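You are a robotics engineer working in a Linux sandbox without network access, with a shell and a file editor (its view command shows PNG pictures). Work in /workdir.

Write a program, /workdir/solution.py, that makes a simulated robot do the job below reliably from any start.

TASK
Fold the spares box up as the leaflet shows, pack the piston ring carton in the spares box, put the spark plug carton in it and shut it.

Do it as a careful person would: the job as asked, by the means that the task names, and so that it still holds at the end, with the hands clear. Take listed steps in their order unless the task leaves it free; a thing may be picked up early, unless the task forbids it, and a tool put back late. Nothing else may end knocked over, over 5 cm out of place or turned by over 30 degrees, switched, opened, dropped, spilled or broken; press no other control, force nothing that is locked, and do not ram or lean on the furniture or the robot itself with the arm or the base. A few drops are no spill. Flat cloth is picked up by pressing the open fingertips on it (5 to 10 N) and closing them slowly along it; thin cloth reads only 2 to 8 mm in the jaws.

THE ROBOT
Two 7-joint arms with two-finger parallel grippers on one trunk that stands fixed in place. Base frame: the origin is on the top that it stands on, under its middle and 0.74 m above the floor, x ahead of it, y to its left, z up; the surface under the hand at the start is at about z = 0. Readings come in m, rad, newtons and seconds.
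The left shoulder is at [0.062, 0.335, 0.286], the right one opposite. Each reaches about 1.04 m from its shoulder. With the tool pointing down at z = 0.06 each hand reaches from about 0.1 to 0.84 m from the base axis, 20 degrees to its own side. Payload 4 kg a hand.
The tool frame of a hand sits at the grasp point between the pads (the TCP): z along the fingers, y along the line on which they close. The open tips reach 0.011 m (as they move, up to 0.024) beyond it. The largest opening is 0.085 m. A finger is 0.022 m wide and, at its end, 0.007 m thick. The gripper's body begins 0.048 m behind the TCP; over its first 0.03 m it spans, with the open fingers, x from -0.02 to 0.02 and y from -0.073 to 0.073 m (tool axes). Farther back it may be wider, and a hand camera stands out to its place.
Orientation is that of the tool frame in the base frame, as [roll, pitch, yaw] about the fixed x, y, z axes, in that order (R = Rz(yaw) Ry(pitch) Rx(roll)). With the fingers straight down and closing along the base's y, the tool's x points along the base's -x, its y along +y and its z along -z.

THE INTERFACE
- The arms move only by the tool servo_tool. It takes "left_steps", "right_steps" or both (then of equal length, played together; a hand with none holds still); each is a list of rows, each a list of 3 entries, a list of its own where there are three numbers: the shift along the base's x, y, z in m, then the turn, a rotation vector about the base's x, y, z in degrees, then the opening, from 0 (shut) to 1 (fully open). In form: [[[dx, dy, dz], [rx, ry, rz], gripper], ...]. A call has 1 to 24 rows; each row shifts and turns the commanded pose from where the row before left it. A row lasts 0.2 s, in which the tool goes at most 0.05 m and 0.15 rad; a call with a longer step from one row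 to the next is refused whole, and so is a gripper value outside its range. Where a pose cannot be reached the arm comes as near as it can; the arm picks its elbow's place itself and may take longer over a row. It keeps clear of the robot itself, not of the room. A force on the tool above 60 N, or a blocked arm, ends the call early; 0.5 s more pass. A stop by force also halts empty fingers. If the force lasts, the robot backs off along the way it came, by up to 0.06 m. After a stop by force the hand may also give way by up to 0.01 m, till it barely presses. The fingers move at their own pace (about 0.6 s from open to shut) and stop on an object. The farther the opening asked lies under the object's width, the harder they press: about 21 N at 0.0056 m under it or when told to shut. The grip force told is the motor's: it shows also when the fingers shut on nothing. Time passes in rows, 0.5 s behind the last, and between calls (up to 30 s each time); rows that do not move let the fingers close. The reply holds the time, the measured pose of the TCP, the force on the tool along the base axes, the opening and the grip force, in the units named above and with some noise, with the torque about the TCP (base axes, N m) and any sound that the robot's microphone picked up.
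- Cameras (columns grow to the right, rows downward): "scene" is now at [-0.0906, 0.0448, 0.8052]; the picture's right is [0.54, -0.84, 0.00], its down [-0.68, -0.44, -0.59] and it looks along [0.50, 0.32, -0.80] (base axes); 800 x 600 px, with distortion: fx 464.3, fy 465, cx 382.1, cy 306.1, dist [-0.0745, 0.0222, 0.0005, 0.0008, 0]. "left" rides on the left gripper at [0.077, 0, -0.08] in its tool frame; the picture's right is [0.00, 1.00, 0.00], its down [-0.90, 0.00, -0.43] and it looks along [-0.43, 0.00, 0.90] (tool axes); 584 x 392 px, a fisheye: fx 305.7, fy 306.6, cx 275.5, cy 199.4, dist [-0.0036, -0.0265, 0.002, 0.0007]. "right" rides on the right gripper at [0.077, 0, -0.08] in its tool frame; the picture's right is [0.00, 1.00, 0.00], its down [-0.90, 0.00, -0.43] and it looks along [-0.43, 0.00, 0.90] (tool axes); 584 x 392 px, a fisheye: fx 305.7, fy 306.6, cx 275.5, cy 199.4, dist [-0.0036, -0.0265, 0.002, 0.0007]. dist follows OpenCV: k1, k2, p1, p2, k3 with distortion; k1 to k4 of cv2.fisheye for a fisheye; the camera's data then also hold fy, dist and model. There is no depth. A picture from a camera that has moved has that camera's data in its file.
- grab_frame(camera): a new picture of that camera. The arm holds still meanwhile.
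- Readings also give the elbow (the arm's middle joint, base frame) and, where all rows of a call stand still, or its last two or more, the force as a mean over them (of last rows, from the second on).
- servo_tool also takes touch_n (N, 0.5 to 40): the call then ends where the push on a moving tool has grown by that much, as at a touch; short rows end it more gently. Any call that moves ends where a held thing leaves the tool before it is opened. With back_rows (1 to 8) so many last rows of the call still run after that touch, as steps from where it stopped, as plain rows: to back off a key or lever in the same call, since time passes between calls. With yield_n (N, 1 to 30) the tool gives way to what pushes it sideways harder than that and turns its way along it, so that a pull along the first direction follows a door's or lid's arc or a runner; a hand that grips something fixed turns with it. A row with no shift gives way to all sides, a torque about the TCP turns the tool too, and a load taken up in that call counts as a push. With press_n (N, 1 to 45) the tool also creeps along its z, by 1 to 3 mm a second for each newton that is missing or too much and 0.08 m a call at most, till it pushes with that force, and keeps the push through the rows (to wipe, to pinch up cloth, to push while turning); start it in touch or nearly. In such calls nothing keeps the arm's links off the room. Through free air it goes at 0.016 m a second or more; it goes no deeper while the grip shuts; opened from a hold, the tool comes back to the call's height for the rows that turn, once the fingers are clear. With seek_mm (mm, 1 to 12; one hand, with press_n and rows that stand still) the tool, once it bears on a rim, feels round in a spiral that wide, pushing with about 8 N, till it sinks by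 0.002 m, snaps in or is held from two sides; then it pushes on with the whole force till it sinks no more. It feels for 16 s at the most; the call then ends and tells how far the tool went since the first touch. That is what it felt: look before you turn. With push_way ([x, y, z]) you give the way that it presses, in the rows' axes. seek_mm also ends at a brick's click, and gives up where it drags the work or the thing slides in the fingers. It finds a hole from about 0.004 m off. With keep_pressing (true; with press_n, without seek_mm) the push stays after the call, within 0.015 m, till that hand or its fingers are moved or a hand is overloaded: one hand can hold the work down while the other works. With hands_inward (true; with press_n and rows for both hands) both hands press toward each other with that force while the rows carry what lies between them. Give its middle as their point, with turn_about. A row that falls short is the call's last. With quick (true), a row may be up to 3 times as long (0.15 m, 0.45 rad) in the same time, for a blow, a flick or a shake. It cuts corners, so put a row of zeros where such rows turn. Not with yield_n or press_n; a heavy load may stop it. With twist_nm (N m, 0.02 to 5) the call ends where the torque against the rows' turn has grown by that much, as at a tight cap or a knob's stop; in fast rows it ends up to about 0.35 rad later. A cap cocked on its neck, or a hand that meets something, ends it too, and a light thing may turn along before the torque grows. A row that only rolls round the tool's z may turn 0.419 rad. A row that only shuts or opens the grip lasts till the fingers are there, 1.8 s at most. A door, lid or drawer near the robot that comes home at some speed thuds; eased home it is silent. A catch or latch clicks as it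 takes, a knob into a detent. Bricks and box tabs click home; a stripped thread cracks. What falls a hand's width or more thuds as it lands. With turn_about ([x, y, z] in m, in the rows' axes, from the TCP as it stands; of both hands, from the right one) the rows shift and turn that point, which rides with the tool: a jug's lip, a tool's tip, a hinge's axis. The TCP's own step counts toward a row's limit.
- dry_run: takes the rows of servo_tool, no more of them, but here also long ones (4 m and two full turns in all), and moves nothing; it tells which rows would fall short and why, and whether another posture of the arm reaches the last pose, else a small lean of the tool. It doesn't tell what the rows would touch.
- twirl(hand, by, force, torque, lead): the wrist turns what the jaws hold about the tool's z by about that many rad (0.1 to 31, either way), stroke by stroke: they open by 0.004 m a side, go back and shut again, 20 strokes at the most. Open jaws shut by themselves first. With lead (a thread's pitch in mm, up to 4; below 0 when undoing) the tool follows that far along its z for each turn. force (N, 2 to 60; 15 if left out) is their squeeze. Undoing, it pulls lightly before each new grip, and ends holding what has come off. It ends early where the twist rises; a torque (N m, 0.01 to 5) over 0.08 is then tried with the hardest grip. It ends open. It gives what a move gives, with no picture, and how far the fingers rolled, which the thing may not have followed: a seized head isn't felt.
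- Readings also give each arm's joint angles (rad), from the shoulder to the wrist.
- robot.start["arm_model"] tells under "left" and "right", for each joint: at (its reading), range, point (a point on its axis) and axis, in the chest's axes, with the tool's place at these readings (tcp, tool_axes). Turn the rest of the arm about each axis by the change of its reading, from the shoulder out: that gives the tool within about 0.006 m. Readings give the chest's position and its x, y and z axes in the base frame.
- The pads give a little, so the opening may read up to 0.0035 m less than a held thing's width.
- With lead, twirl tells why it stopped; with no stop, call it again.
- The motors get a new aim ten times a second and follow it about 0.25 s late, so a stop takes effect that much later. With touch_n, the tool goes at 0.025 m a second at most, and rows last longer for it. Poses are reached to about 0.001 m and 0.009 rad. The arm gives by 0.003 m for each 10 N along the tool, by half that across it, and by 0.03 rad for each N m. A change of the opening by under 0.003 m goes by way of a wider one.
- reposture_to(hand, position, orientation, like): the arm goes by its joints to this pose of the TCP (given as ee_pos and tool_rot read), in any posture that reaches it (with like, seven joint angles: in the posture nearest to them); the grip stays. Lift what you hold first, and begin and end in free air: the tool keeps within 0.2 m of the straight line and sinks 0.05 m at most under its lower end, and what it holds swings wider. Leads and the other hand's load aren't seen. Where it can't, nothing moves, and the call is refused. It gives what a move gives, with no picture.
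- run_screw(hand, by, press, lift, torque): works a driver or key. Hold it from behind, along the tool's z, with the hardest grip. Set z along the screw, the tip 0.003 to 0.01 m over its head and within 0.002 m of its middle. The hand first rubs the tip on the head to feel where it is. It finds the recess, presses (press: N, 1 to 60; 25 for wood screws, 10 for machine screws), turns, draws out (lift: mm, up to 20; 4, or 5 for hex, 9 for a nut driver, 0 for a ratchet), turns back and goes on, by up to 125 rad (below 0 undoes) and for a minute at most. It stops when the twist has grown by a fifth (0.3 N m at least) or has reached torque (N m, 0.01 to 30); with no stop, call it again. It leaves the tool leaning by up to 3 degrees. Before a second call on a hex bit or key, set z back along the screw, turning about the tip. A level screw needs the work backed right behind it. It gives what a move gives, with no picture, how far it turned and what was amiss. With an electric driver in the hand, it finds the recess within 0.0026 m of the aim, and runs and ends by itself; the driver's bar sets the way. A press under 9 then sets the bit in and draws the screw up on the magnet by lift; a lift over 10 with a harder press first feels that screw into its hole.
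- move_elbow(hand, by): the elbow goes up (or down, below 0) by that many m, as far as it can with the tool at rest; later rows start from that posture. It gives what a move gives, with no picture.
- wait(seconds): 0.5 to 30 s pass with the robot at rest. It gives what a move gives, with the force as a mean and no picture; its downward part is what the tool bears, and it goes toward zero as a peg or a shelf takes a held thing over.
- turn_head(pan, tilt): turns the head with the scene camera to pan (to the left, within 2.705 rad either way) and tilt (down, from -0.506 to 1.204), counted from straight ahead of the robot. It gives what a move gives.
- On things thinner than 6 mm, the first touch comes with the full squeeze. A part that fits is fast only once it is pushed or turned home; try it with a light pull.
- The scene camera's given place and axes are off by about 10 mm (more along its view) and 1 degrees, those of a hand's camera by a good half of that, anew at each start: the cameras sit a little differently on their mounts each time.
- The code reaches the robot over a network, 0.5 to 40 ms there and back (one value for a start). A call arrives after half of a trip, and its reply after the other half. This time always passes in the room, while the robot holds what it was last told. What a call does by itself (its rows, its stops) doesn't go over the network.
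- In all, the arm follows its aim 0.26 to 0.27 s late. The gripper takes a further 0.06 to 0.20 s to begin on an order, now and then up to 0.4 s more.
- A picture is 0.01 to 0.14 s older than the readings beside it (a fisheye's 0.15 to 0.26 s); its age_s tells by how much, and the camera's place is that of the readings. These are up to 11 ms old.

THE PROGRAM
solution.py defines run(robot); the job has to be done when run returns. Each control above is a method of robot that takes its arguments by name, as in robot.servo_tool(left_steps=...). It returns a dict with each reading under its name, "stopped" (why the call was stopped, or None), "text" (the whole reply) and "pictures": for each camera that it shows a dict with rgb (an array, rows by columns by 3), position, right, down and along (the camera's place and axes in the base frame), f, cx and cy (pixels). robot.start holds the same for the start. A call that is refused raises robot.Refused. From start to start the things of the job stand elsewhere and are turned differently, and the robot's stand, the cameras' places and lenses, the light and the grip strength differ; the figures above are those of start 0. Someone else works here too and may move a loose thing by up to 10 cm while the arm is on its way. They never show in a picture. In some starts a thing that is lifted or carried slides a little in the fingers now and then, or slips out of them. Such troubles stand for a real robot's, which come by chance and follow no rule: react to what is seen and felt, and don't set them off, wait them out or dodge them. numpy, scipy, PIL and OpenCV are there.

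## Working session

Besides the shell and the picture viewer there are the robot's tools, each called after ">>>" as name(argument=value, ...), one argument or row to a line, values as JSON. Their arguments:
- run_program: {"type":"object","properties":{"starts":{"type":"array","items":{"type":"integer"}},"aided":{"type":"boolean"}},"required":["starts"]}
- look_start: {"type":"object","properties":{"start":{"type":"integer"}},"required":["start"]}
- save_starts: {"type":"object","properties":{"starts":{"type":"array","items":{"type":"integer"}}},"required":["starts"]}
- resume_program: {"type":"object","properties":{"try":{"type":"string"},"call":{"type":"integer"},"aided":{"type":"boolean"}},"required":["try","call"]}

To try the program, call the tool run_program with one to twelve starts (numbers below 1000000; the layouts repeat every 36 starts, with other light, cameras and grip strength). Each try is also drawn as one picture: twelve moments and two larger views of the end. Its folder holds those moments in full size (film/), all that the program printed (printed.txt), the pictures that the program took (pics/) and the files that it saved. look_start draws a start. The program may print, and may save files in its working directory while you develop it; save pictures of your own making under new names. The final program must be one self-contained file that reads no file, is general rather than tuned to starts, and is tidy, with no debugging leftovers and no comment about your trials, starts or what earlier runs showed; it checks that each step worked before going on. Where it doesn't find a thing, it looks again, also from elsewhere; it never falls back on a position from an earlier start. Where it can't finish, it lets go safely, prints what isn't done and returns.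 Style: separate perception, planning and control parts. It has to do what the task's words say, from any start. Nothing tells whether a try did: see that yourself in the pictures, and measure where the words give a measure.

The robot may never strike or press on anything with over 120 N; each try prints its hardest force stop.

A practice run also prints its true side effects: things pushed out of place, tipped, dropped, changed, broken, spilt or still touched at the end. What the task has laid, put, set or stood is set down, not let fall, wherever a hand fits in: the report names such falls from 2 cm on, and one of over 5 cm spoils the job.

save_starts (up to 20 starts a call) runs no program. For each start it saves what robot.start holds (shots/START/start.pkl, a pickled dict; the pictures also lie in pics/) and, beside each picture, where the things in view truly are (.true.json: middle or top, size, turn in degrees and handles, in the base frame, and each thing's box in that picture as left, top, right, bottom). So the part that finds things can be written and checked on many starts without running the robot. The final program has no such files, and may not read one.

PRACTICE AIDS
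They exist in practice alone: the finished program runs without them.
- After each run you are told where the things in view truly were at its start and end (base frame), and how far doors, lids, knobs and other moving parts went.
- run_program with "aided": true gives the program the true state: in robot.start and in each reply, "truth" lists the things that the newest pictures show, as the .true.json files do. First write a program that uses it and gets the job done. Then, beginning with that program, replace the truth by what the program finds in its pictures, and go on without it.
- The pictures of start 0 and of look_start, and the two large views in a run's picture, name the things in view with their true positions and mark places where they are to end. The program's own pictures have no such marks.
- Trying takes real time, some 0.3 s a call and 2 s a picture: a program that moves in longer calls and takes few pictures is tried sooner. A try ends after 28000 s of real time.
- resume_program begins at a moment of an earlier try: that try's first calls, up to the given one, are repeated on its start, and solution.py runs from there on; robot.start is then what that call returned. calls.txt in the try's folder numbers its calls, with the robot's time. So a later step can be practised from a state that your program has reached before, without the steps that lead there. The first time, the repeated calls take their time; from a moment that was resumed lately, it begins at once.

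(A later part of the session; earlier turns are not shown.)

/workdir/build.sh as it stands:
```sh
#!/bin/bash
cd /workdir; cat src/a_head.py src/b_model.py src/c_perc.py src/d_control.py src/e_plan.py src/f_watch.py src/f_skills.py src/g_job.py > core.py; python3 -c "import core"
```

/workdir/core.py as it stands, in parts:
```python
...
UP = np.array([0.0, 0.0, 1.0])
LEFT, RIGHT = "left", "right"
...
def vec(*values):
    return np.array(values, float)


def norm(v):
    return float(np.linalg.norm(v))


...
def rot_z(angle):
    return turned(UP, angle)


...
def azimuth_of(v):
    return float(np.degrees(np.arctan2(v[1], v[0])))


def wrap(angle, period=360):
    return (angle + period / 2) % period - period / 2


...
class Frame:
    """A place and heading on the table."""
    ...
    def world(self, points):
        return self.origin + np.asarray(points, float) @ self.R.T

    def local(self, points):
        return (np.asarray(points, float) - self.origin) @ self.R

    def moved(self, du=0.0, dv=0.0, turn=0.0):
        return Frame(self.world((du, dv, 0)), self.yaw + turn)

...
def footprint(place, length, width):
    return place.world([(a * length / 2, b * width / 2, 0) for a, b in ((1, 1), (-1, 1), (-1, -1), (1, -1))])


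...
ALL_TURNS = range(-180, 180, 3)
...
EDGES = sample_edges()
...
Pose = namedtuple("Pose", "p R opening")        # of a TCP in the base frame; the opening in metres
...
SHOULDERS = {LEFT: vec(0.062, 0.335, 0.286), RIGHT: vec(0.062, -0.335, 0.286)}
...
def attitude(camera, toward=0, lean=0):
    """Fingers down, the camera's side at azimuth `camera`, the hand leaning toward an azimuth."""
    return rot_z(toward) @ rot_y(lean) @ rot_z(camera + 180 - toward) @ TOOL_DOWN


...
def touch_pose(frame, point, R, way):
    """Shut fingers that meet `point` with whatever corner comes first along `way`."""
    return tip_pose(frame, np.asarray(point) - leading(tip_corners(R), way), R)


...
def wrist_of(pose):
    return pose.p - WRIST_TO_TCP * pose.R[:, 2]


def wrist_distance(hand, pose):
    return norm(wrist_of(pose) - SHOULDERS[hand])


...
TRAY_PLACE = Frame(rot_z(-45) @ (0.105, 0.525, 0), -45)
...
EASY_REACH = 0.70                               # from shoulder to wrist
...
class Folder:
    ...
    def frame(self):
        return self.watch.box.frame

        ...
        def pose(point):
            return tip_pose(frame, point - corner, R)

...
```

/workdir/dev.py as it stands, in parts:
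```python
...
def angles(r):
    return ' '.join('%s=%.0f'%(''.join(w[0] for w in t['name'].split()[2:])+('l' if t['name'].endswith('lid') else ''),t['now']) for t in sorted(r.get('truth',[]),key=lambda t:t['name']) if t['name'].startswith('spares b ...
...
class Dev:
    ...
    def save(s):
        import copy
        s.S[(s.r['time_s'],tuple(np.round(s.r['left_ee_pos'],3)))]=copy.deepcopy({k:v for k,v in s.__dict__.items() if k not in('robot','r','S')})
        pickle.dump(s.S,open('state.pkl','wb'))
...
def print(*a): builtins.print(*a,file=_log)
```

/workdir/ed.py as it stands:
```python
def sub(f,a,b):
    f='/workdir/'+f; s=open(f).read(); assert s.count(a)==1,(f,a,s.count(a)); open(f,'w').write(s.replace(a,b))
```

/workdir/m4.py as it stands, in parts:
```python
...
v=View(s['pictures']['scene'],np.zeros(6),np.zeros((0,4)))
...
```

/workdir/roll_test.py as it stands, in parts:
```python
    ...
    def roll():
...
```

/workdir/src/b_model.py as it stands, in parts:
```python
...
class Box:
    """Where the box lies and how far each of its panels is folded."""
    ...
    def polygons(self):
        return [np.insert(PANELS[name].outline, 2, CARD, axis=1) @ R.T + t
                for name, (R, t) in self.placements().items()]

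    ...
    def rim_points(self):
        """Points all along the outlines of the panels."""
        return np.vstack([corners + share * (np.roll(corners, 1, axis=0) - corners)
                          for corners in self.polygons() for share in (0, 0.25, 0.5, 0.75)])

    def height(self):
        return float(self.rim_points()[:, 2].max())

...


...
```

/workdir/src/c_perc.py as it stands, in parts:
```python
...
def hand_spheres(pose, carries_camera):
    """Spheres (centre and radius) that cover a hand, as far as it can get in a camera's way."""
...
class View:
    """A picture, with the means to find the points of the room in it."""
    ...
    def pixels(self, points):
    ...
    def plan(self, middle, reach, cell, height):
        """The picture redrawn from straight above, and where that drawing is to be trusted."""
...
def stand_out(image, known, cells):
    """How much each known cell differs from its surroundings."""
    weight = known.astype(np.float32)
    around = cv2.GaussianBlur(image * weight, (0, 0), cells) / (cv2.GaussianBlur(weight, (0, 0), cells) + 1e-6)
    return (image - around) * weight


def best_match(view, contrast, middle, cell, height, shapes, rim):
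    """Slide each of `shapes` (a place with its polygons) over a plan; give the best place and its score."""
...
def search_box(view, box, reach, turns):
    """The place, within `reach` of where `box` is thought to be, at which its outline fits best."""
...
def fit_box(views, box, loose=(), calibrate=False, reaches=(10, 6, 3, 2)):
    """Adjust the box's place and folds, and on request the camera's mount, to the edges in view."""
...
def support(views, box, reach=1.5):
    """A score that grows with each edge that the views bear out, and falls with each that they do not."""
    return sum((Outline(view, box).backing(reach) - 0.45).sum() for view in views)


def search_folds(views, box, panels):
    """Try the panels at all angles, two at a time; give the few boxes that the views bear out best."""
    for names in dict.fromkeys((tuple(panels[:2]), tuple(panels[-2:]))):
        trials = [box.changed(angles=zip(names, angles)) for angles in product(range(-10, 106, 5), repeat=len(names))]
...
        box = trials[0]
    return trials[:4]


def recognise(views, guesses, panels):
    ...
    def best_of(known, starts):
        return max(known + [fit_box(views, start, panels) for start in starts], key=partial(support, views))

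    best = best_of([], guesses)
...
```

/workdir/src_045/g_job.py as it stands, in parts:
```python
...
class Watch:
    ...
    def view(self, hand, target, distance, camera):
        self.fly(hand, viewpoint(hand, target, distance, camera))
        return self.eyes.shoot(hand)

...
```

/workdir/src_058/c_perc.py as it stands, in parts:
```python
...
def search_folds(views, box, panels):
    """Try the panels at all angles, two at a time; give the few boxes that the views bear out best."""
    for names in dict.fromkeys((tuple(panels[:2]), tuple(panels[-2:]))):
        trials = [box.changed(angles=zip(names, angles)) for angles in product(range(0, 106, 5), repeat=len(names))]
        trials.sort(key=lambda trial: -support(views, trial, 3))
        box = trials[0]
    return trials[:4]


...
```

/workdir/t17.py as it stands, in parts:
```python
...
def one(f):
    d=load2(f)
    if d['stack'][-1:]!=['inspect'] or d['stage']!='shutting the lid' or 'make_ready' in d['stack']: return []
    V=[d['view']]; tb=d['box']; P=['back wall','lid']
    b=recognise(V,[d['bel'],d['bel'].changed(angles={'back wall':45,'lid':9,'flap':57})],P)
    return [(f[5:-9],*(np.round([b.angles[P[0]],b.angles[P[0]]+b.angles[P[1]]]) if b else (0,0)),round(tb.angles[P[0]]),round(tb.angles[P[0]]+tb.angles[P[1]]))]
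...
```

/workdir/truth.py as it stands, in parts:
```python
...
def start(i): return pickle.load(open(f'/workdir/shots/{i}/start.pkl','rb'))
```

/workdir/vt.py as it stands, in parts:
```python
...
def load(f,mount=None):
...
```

```bash
cd /workdir && python3 - <<'E'
from ed import sub
sub('src/b_model.py','''    def height(self):
        return float(self.rim_points()[:, 2].max())
''','''    def height(self):
        return float(self.rim_points()[:, 2].max())

    def can_rest(self):
        """Only its tabs keep the front wall upright, so the inner wall has to be rolled in then."""
        return self.angles["front wall"] < 70 or self.angles["wall top"] + self.angles["inner wall"] > 165
''')
sub('src/c_perc.py','''        trials.sort(key=lambda trial: -support(views, trial, 3))
''','''        trials = sorted(filter(Box.can_rest, trials), key=lambda trial: -support(views, trial, 3))
''')
E
./build.sh; sed -i "s/or 'make_ready' in d\['stack'\]: return/or 'make_ready' in d['stack'] or s!='the front wall': return/" t19.py; time python3 t19.py '056_*' '057_*' '063_*' | grep -A2 "front wall"
```

```text
the front wall 24 
  search worse: [('056_start23/v170', 8, 15, np.float64(0.5)), ('056_start28/v153', 10, 19, np.float64(1.0)), ('056_start29/v166', 8, 19, np.float64(1.0)), ('056_start33/v168', 7, 15, np.float64(0.6)), ('056_start35/v187', 7, 14, np.float64(1.0)), ('057_start26/v202', 7, 20, np.float64(0.3)), ('057_start29/v183', 8, 15, np.float64(0.7)), ('057_start33/v199', 7, 14, np.float64(0.2)), ('063_start3/v189', 7, 20, np.float64(0.8)), ('063_start6/v171', 8, 15, np.float64(0.2))] 
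  search better: [('057_start33/v176', 50, 18, np.float64(13.1))]
real	0m32.341s
user	1m0.033s
sys	0m1.472s
```

```bash
cd /workdir && python3 - <<'E'
from ed import sub
sub('src/c_perc.py','''        return max(known + [fit_box(views, start, panels) for start in starts], key=partial(support, views))
''','''        boxes = known + [fit_box(views, start, panels) for start in starts]
        return max(boxes, key=lambda box: support(views, box) + 1.5 * (box in known))
''')
E
./build.sh; cp -r src src_063; ls runs/060_start4 runs/061_start4 | head -70; grep -E "DRY|LEAF" runs/061_start4/log.txt | cut -c1-220; cat kin.py | head -40
```

```text
runs/060_start4:
calls.txt
film
film.png
log.txt
pics
printed.txt
q.txt
solution.py
v007_left.pkl
v010_left.pkl
v011_scene.pkl
v013_left.pkl
v016_left.pkl
v018_left.pkl

runs/061_start4:
calls.txt
film
film.png
log.txt
pics
printed.txt
q.txt
solution.py
v006_left.pkl
v010_scene.pkl
v012_scene.pkl
v017_scene.pkl
v023_scene.pkl
   LEAF [0.351, 0.041, 0.133] -101.0 0 True
   LEAF [0.35, 0.041, 0.133] -101.0 0 True
   LEAF [0.351, 0.041, 0.164] -100.0 1 True
   LEAF [0.451, 0.14, 0.203] -100.0 0 True
   LEAF [0.451, 0.139, 0.133] -101.0 0 True
   LEAF [0.451, 0.139, 0.133] -101.0 0 True
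DRY plug 25 0.00 left hand would fall short: row 2, 3, 4 (row 2: joint 4 at its end (1 is at the shoulder); short by 0.038 m and 0.0 rad; no clear posture reaches the last pose from here; it does with the tool turned by 
DRY plug 25 0.02 left hand would fall short: row 2, 3, 4 (row 2: joint 4 at its end (1 is at the shoulder); short by 0.01 m and 0.0 rad; no clear posture reaches the last pose from here; it does with the tool turned by [
DRY plug 35 0.00 left hand would fall short: row 4 (row 4: joint 4 at its end (1 is at the shoulder); short by 0.017 m and 0.0 rad; no clear posture reaches the last pose from here; it does with the tool turned by [0.192
DRY plug 35 0.02 every row is in reach
DRY plug 45 0.00 every row is in reach
DRY plug 45 0.02 every row is in reach
DRY plug 55 0.00 every row is in reach
DRY plug 55 0.02 every row is in reach
DRY plug top 25 left hand would fall short: row 4 (row 4: joint 4 at its end (1 is at the shoulder); short by 0.011 m and 0.0 rad; no clear posture reaches the last pose from here; it does with the tool turned by [0.227,
DRY plug top 35 every row is in reach
DRY plug top 45 every row is in reach
DRY ring 0 every row is in reach
DRY ring 10 every row is in reach
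DRY ring 20 every row is in reach
import numpy as np
from scipy.spatial.transform import Rotation as Rot
def rodr(a,t):
    K=np.array([[0,-a[2],a[1]],[a[2],0,-a[0]],[-a[1],a[0],0]]); return np.eye(3)+np.sin(t)*K+(1-np.cos(t))*K@K
class Chain:
    def __init__(s,start,h):
        m=start['arm_model'][h]; s.o=np.array(start['chest position']); s.at=np.array(m['at']); s.lo,s.hi=np.array(m['range']).T
        s.pt=np.array(m['point'])+s.o; s.ax=np.array(m['axis']); s.ax/=np.linalg.norm(s.ax,axis=1)[:,None]
        s.tcp=np.array(m['tcp'])+s.o; s.R=Rot.from_matrix(np.array(m['tool_axes']).T).as_matrix()
    def fk(s,q):
        R=np.eye(3); t=np.zeros(3); P=[];X=[]
        for p,a,dq in zip(s.pt,s.ax,q-s.at):
            P.append(R@p+t); X.append(R@a); Q=rodr(a,dq); t=t+R@(p-Q@p); R=R@Q
        return R@s.tcp+t,R@s.R,np.array(P),np.array(X)
    def ik(s,p,R,q,pref=None,it=80):
        q=np.array(q,float)
        for k in range(it):
            x,Rx,P,X=s.fk(q); e=np.r_[p-x,0.3*Rot.from_matrix(R@Rx.T).as_rotvec()]
            J=np.vstack([np.cross(X,x-P).T,0.3*X.T]); Ji=J.T@np.linalg.inv(J@J.T+1e-4*np.eye(6))
            dq=Ji@e
            if pref is not None and k<it-10: dq+=0.3*(np.eye(7)-Ji@J)@((pref[0]-q)*pref[1])
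            q=np.clip(q+dq*min(1,0.3/(np.abs(dq).max()+1e-9)),s.lo,s.hi)
        return q,np.linalg.norm(e)
```

View /workdir/runs/061_start4/film.png

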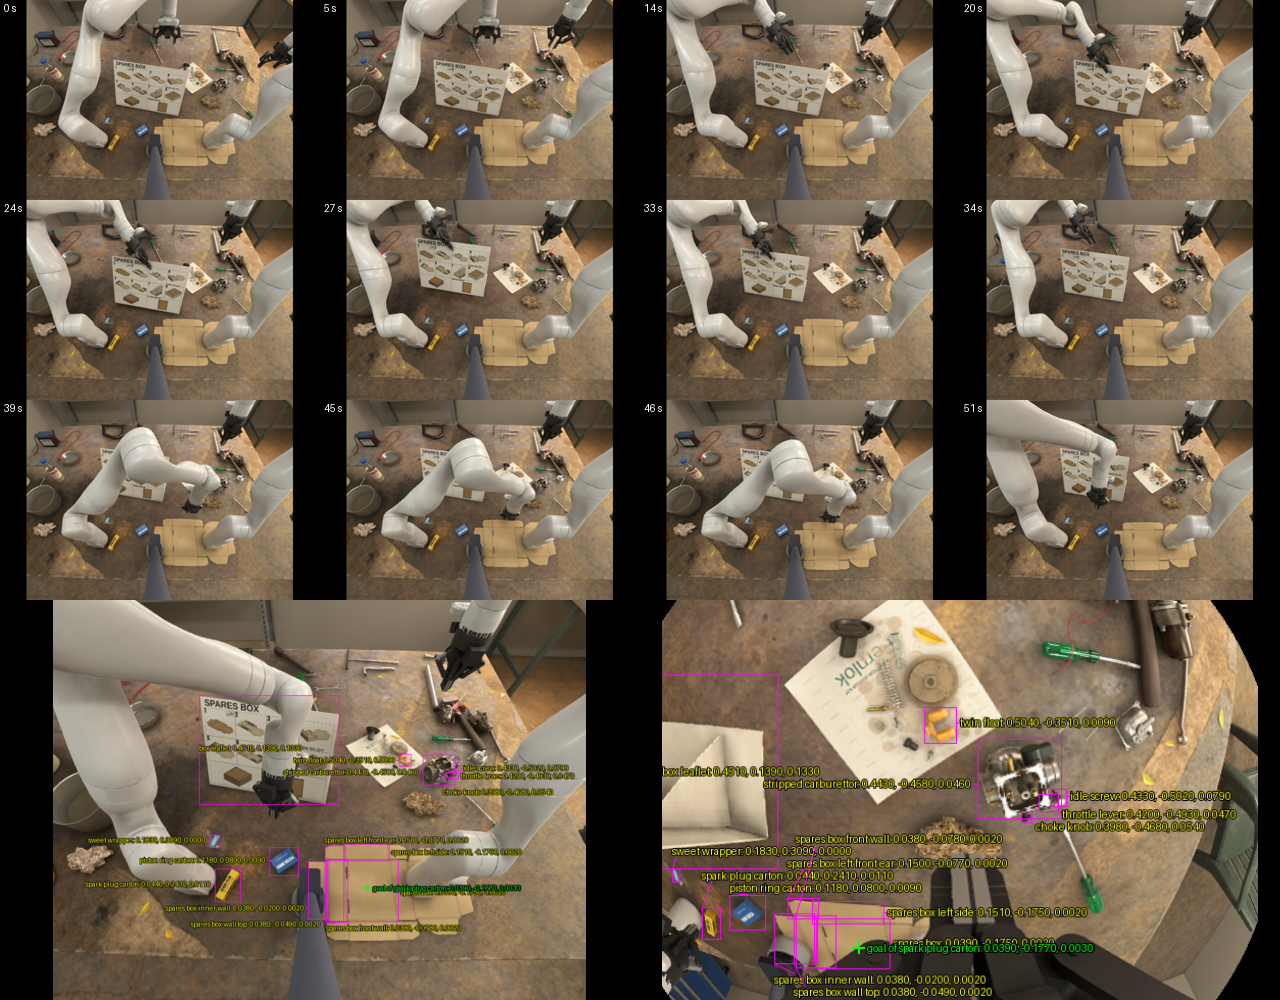

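```bash
cd /workdir && cat > t18.py <<'E'
from vt import *
import json
def polys(f): return [f.world([(-.0965,-.21,0),(-.0965,.21,0),(.0545,.21,.265),(.0545,-.21,.265)]),footprint(f,.193,.42)]
def search_leaflet(view,middle):
    place=Frame(middle,0); cell=.005
    for reach,turns in((.6,range(-180,180,6)),(.5,range(-10,11,2)),(.5,range(-3,4,1))):
        mid=place.origin
        rgb,known=view.plan(mid,reach,cell,0)
        c=np.clip(stand_out(np.log(rgb.min(axis=2)+30),known,.03/cell),-.3,.3)
        score,place=best_match(view,c,mid,cell,0,[(place.moved(turn=t),polys(place.moved(turn=t))) for t in turns],.02)
    return place,score
def spheres(s):
    out=[]
    for h in SHOULDERS:
        p=Pose(np.array(s[h+'_ee_pos']),Rotation.from_euler('xyz',s[h+'_tool_rot']).as_matrix(),.085)
        out.append(hand_spheres(p,False)); e=np.array(s[h+'_elbow'])
        for a,b in((SHOULDERS[h]*(1,1,0),SHOULDERS[h]),(SHOULDERS[h],e),(e,wrist_of(p))): out.append(np.column_stack([np.linspace(a,b,8),np.full(8,.065)]))
    return np.vstack(out)
for n in [4,40,76,112,148,184,220,256,292,328,364,400,436,1,3,0,2]:
    s=pickle.load(open(f'shots/{n}/start.pkl','rb')); v=View(s['pictures']['scene'],np.zeros(6),spheres(s))
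    T={t['name']:t for t in json.load(open(f'shots/{n}/pics/000_scene.true.json'))['things']}
    t0=time.time(); pl,sc=search_leaflet(v,TRAY_PLACE.origin*(1,.5,0)); t=T.get('box leaflet')
    e=t and Frame(t['centre'],t['yaw']+90).local(pl.origin)*1000
    b,sb=search_box(v,Box(Frame(v.middle,0)),.3,ALL_TURNS)
    print(n,np.round(pl.origin[:2],3).tolist(),round(wrap(pl.yaw)),'%.3f'%sc,t and (np.round(e[:2]),wrap(pl.yaw-t['yaw']-90)),'%.1fs'%(time.time()-t0),'| box',np.round(b.frame.origin[:2],3).tolist(),b.frame.yaw,'%.3f'%sb,np.round(s['left_ee_pos'],2).tolist(),np.round(s['head pan, tilt'],2).tolist())
E
python3 t18.py
```

```text
4 [0.355, 0.033] -11 0.153 (array([ 6., -7.]), 0.0) 1.1s | box [0.059, -0.181] 90.0 0.077 [0.54, -0.05, 0.31] [0.0, 1.09]
40 [0.335, 0.058] -12 0.142 (array([-19.,  14.]), -1.0) 1.0s | box [0.04, -0.153] 90.0 0.072 [0.45, -0.08, 0.34] [-0.18, 1.25]
76 [0.36, 0.063] -11 0.136 (array([ 5., 24.]), 0.0) 1.1s | box [0.059, -0.154] 90.0 0.081 [0.54, -0.01, 0.28] [-0.1, 1.25]
112 [0.375, 0.018] -10 0.117 (array([ 28., -17.]), 1.0) 1.2s | box [0.085, -0.19] 87.0 0.074 [0.46, -0.05, 0.26] [0.09, 1.2]
148 [0.36, 0.053] -10 0.139 (array([ 7., 14.]), 1.0) 1.1s | box [0.066, -0.163] 90.0 0.079 [0.54, -0.06, 0.3] [-0.34, 1.2]
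184 [0.355, 0.028] -9 0.110 (array([  7., -11.]), 2.0) 1.1s | box [0.072, -0.185] 90.0 0.078 [0.46, -0.01, 0.26] [-0.36, 1.2]
220 [0.365, 0.048] -12 0.128 (array([13., 10.]), -1.0) 1.1s | box [0.062, -0.171] 87.0 0.079 [0.37, -0.06, 0.33] [0.08, 1.25]
256 [0.36, 0.053] -11 0.129 (array([ 7., 14.]), 0.0) 1.0s | box [0.065, -0.155] 90.0 0.074 [0.54, -0.05, 0.28] [-0.1, 1.03]
292 [0.35, 0.043] -11 0.113 (array([-1.,  2.]), 0.0) 1.0s | box [0.054, -0.177] 90.0 0.077 [0.45, -0.09, 0.25] [0.34, 1.2]
328 [0.37, 0.038] -11 0.129 (array([20.,  1.]), 0.0) 1.1s | box [0.074, -0.183] 90.0 0.071 [0.46, -0.02, 0.24] [0.16, 1.2]
364 [0.37, 0.028] -11 0.125 (array([22., -9.]), 0.0) 1.1s | box [0.075, -0.192] 87.0 0.067 [0.54, -0.03, 0.3] [0.34, 1.2]
400 [0.375, 0.048] -11 0.124 (array([23., 12.]), 0.0) 1.1s | box [0.073, -0.179] 90.0 0.069 [0.54, -0.02, 0.28] [-0.27, 1.2]
436 [0.365, 0.033] -9 0.111 (array([16., -5.]), 2.0) 1.1s | box [0.071, -0.18] 90.0 0.076 [0.45, -0.08, 0.34] [-0.09, 1.1]
1 [0.215, 0.038] -133 0.181 (array([ 0., -4.]), -2.0) 1.0s | box [0.363, 0.352] -66.0 0.070 [0.42, 0.63, 0.32] [0.56, 1.11]
3 [0.22, 0.068] -133 0.199 (array([  1., -15.]), 0.0) 0.9s | box [0.245, 0.523] -48.0 0.052 [0.43, 0.59, 0.33] [0.5, 1.02]
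0 [0.235, 0.073] -126 0.188 None 1.0s | box [0.33, 0.416] -21.0 0.047 [0.4, 0.48, 0.29] [0.57, 0.93]
2 [0.2, 0.058] -128 0.199 None 1.0s | box [0.342, 0.338] -45.0 0.068 [0.42, 0.64, 0.32] [0.15, 0.92]
```

```bash
cd /workdir && cat m4.py | head -40; cat > m5.py <<'E'
from vt import *
from PIL import ImageDraw
def plan(files):
    out=None
    for f in files:
        d=pickle.load(open(f,'rb')); v=View(d['pic'],np.zeros(6),d['spheres']); rgb,k=v.plan(vec(.55,.3,0),.75,.002,0)
        if out is None: out=np.zeros_like(rgb); have=np.zeros(k.shape,bool)
        m=k&~have; out[m]=rgb[m]; have|=k
    return out
def px(p): return (750-((p[1]-.3)/.002+375),750-((p[0]-.55)/.002+375))
def render(files,shapes=()):
    o=plan(files); im=Image.fromarray(np.clip(o,0,255).astype(np.uint8).transpose(1,0,2)[::-1,::-1].copy()); D=ImageDraw.Draw(im)
    for g in np.arange(-.4,1.31,.1):
        D.text((px((0,g))[0]-8,2),'%.1f'%g,fill='yellow'); D.text((2,px((g,0))[1]-5),'%.1f'%g,fill='yellow')
        for h in np.arange(-.4,1.31,.1): x,y=px((g,h)); D.ellipse((x-1,y-1,x+1,y+1),fill='yellow')
    for poly,c in shapes: D.line([px(p) for p in list(poly)+[poly[0]]],fill=c)
    return im
if __name__=='__main__':
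    S=[(p,'cyan') for p in Box(TRAY_PLACE).polygons()]+[(footprint(Frame((.351,.041),-11),.193,.42),'red'),(footprint(TRAY_PLACE.moved(0,.55,180),.193,.42),'red')]
    render(['runs/060_start4/v010_left.pkl','runs/060_start4/v007_left.pkl','runs/060_start4/v011_scene.pkl'],S).save('v/m.png')
E
python3 m5.py
```

```text
from vt import *
s=pickle.load(open('shots/4/start.pkl','rb'))
v=View(s['pictures']['scene'],np.zeros(6),np.zeros((0,4)))
print(v.eye)
cell=.0015; R=.75
rgb,known=v.plan(vec(.35,0,0),R,cell,0)
im=(rgb*known[...,None]).astype(np.uint8)
# x up, y left
im=np.ascontiguousarray(im.transpose(1,0,2)[::-1,::-1])
def px(p): return (int((R-p[1])/cell),int((R-(p[0]-.35))/cell))
for x in np.arange(-.3,1.1,.1):
    cv2.line(im,px((x,-1)),px((x,1)),(255,255,0),1) if abs(x)<1e-6 else None
    cv2.putText(im,'%.1f'%x,px((x,.745)),0,.45,(255,255,0),1)
    for y in np.arange(-.7,.8,.1): cv2.circle(im,px((x,y)),1,(255,255,0),-1)
for y in np.arange(-.7,.8,.1): cv2.putText(im,'%.1f'%y,px((-.28,y+.02)),0,.45,(255,255,0),1)
L=footprint(Frame((.351,.041),-101),.42,.193); cv2.polylines(im,[np.array([px(p) for p in L])],True,(255,0,255),1)
for h in SHOULDERS: cv2.circle(im,px(SHOULDERS[h]),int(.05/cell),(0,255,255),1); cv2.circle(im,px(SHOULDERS[h]),int(.70/cell),(0,255,255),1)
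for p in Box(TRAY_PLACE).polygons(): cv2.polylines(im,[np.array([px(q) for q in p])],True,(0,255,0),1)
Image.fromarray(im[:940]).save('v/m.png')
Image.fromarray(np.hstack([s['pictures'][c]['rgb'] for c in('left','right')])).save('v/m2.png')
```

View /workdir/v/m.png

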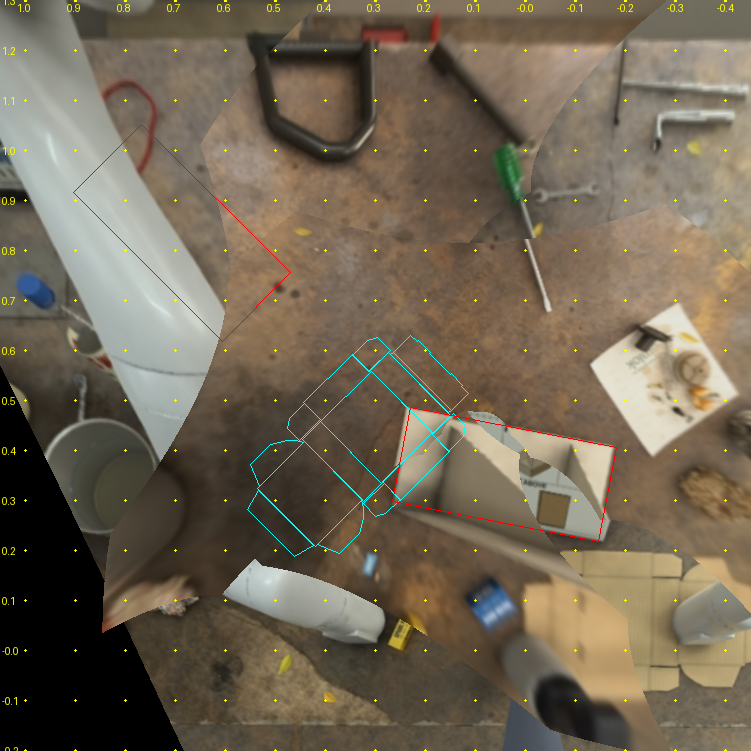

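```bash
cd /workdir && cat > p4.py <<'E'
"prototype: nudging planner"
from core import *
import m5,time,sys
TURNING_PLACE=Frame((.53,.15),30)
LID_END=-0.3
COLUMNS=((-.01,0,.06,1),(.062,.335,.055,.36),(.062,-.335,.055,.36))
def route(start,end):
    a,b=start.moved(LID_END),end.moved(LID_END)
    return [Frame(a.origin+k*(b.origin-a.origin),a.yaw+k*wrap(b.yaw-a.yaw)).moved(-LID_END) for k in np.linspace(0,1,21)]
def body_room(pose):
    s=hand_spheres(pose,False)
    return min((np.hypot(np.maximum(np.hypot(s[:,0]-x,s[:,1]-y)-r,0),np.maximum(s[:,2]-top,0))-s[:,3]).min() for x,y,r,top in COLUMNS)
def feasible(pose):
    return .27<wrist_distance(LEFT,pose)<EASY_REACH and abs(wrap(azimuth_of(pose.R[:,0])-azimuth_of(wrist_of(pose)-SHOULDERS[LEFT])))<150 and body_room(pose)>.01
def slid(frame,spot,way,steps,rho=.14,mid=-.06):
    turn=np.degrees(np.cross(spot-(mid,0,0),way)[2])/rho**2; F=[frame]
    step=.012/norm(way+np.radians(turn)*np.cross(UP,spot-(mid,0,0)))
    for _ in range(steps): F.append(F[-1].moved(mid).moved(*way[:2]*step,turn*step).moved(-mid))
    return F
CORN=np.array([(.18,.1,0),(.18,-.1,0),(-.28,.1,0),(-.28,-.1,0)])
def apart(a,b): return np.sqrt(((a.world(CORN)-b.world(CORN))**2).sum(1).mean())
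rim=Box(Frame((0,0),0)).rim_points()
SP=[(s*(1,1,0),o) for s,o,c in zip(EDGES.spot,EDGES.outward,EDGES.cut) if c and np.linalg.norm(rim-s-o*.025,axis=1).min()>.0235
    and sum(1 for s2,o2 in zip(EDGES.spot,EDGES.outward) if o2@o>.99 and norm(s2-s)<.014)>=3][::2]
def plan(frame,R_):
    step=apart(R_[0],R_[1]); P=np.array([f.world(CORN) for f in R_])
    def cost(f): return (1.3*np.sqrt(((P-f.world(CORN))**2).sum(2).mean(1))-step*np.arange(len(R_))).min()
    C=[]
    for s,o in SP:
        for off in(-20,0,20):
            F=slid(frame,s,rot_z(off)@-o,10)
            for n in(4,7,10): C.append((cost(F[n])+abs(off)*2e-4,s,o,off,F[:n+1]))
    C.sort(key=lambda c:c[0])
    for c,s,o,off,F in C:
        az=frame.yaw+azimuth_of(-o); pts=[frame.world(s+o*.02)]+[f.world(s) for f in F]
        for lean,t,cam in product((10,25,40),(0,30,-30,60,-60),(180,90,-90)):
            R=attitude(az+t+cam,az+t,lean)
            if all(feasible(touch_pose(Frame(p,0),(0,0,0),R,-UP)) for p in(pts[0],pts[len(pts)//2],pts[-1])): return c-cost(frame),s,o,off,F,(lean,round(az+t),cam),pts
if __name__=='__main__':
    print(len(SP)); f=Frame((.061,-.174),89); R_=route(f,TURNING_PLACE); S=[]
    for k in range(16):
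        t=time.time(); g,s,o,off,F,att,pts=plan(f,R_); f=F[-1]
        print(k,'%.3f'%g,np.round(s[:2]*1000),off,len(F)-1,att,np.round(f.origin[:2],3).tolist(),round(f.yaw),'%.1fs'%(time.time()-t))
        S+=[(np.vstack([pts,pts[::-1]]),'red'),(cv2.convexHull(Box(f).rim_points()[:,:2].astype(np.float32))[:,0],'cyan')]
        if apart(f,TURNING_PLACE)<.05: break
    S+=[(cv2.convexHull(Box(g).rim_points()[:,:2].astype(np.float32))[:,0],'lime') for g in route(f,TRAY_PLACE)[2::3]]
    m5.render(['runs/060_start4/v010_left.pkl','runs/060_start4/v007_left.pkl','runs/060_start4/v011_scene.pkl'],S).save('v/m.png')
E
sed -i 's/vec(.55,.3,0)/vec(.45,.1,0)/; s/p\[1\]-.3/p[1]-.1/; s/p\[0\]-.55/p[0]-.45/' m5.py; python3 p4.py
```

```text
44
0 -0.087 [-238.  109.] 0 10 (25, 127, 90) [0.122, -0.081] 78 0.1s
1 -0.104 [-73. 136.] 20 10 (25, -12, -90) [0.244, -0.078] 67 0.1s
2 -0.108 [-299.  -51.] 20 10 (40, 67, -90) [0.267, 0.021] 57 0.1s
3 -0.152 [-238.  109.] 0 10 (25, 35, -90) [0.368, 0.067] 46 0.1s
4 -0.147 [-299.   30.] 0 10 (10, 46, 180) [0.456, 0.13] 36 0.1s
5 -0.086 [-238.  109.] 0 7 (10, 14, 180) [0.534, 0.138] 28 0.1s
```

View /workdir/v/m.png

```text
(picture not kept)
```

```bash
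cd /workdir && cat > t20.py <<'E'
from vt import *
def polys(f): return [f.world([(-.0965,-.21,0),(-.0965,.21,0),(.0545,.21,.265),(.0545,-.21,.265)]),footprint(f,.193,.42)]
def search_leaflet(view,place,first):
    cell=.005
    for reach,turns in((.6,first),(.5,range(-10,11,2)),(.5,range(-3,4,1))):
        mid=place.origin
        rgb,known=view.plan(mid,reach,cell,0)
        c=np.clip(stand_out(np.log(rgb.min(axis=2)+30),known,.03/cell),-.3,.3)
        score,place=best_match(view,c,mid,cell,0,[(place.moved(turn=t),polys(place.moved(turn=t))) for t in turns],.02)
        print('   ',np.round(Frame((.351,.041),-11).local(place.origin)[:2]*1000),wrap(place.yaw+11),'%.3f'%score)
    return place,score
ims=[]
for f in['runs/061_start4/v006_left.pkl','runs/060_start4/v007_left.pkl','runs/060_start4/v010_left.pkl']:
    d=pickle.load(open(f,'rb')); v=View(d['pic'],np.zeros(6),d['spheres']); print(f,v.eye)
    for off in((.025,.02,3),(-.06,.06,-12)): pl,_=search_leaflet(v,Frame((.351,.041),-11).moved(*off),range(-30,31,6))
    im=d['pic']['rgb'].copy()
    for p in polys(pl):
        q=np.vstack([np.linspace(a,b,20) for a,b in zip(p,np.roll(p,-1,0))]); cv2.polylines(im,[v.pixels(q).astype(np.int32)],True,(255,0,0))
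    ims.append(im)
Image.fromarray(np.hstack(ims[:2])).save('v/m.png')
E
python3 t20.py
```

```text
runs/061_start4/v006_left.pkl [0.5 0.  0.4]
    [8. 1.] -3.0 0.068
    [3. 1.] 1.0 0.088
    [ 4. -4.] 2.0 0.091
    [109.   1.] 0.0 0.037
    [   6. -146.] 0.0 0.044
    [7. 2.] 0.0 0.099
runs/060_start4/v007_left.pkl [0.6 0.5 0.4]
    [-6. -1.] 3.0 0.044
    [-16.  -3.] -1.0 0.054
    [-11.  -2.] -1.0 0.053
    [ 56. 353.] -12.0 0.035
    [-14. 375.] -8.0 0.036
    [ 25. -10.] -11.0 0.025
runs/060_start4/v010_left.pkl [0.7 0.1 0.4]
    [-3.  4.] 3.0 0.038
    [-3.  9.] -1.0 0.047
    [-3.  4.] 0.0 0.048
    [-3.  5.] 0.0 0.040
    [-3.  5.] 0.0 0.048
    [-3.  5.] 0.0 0.048
```

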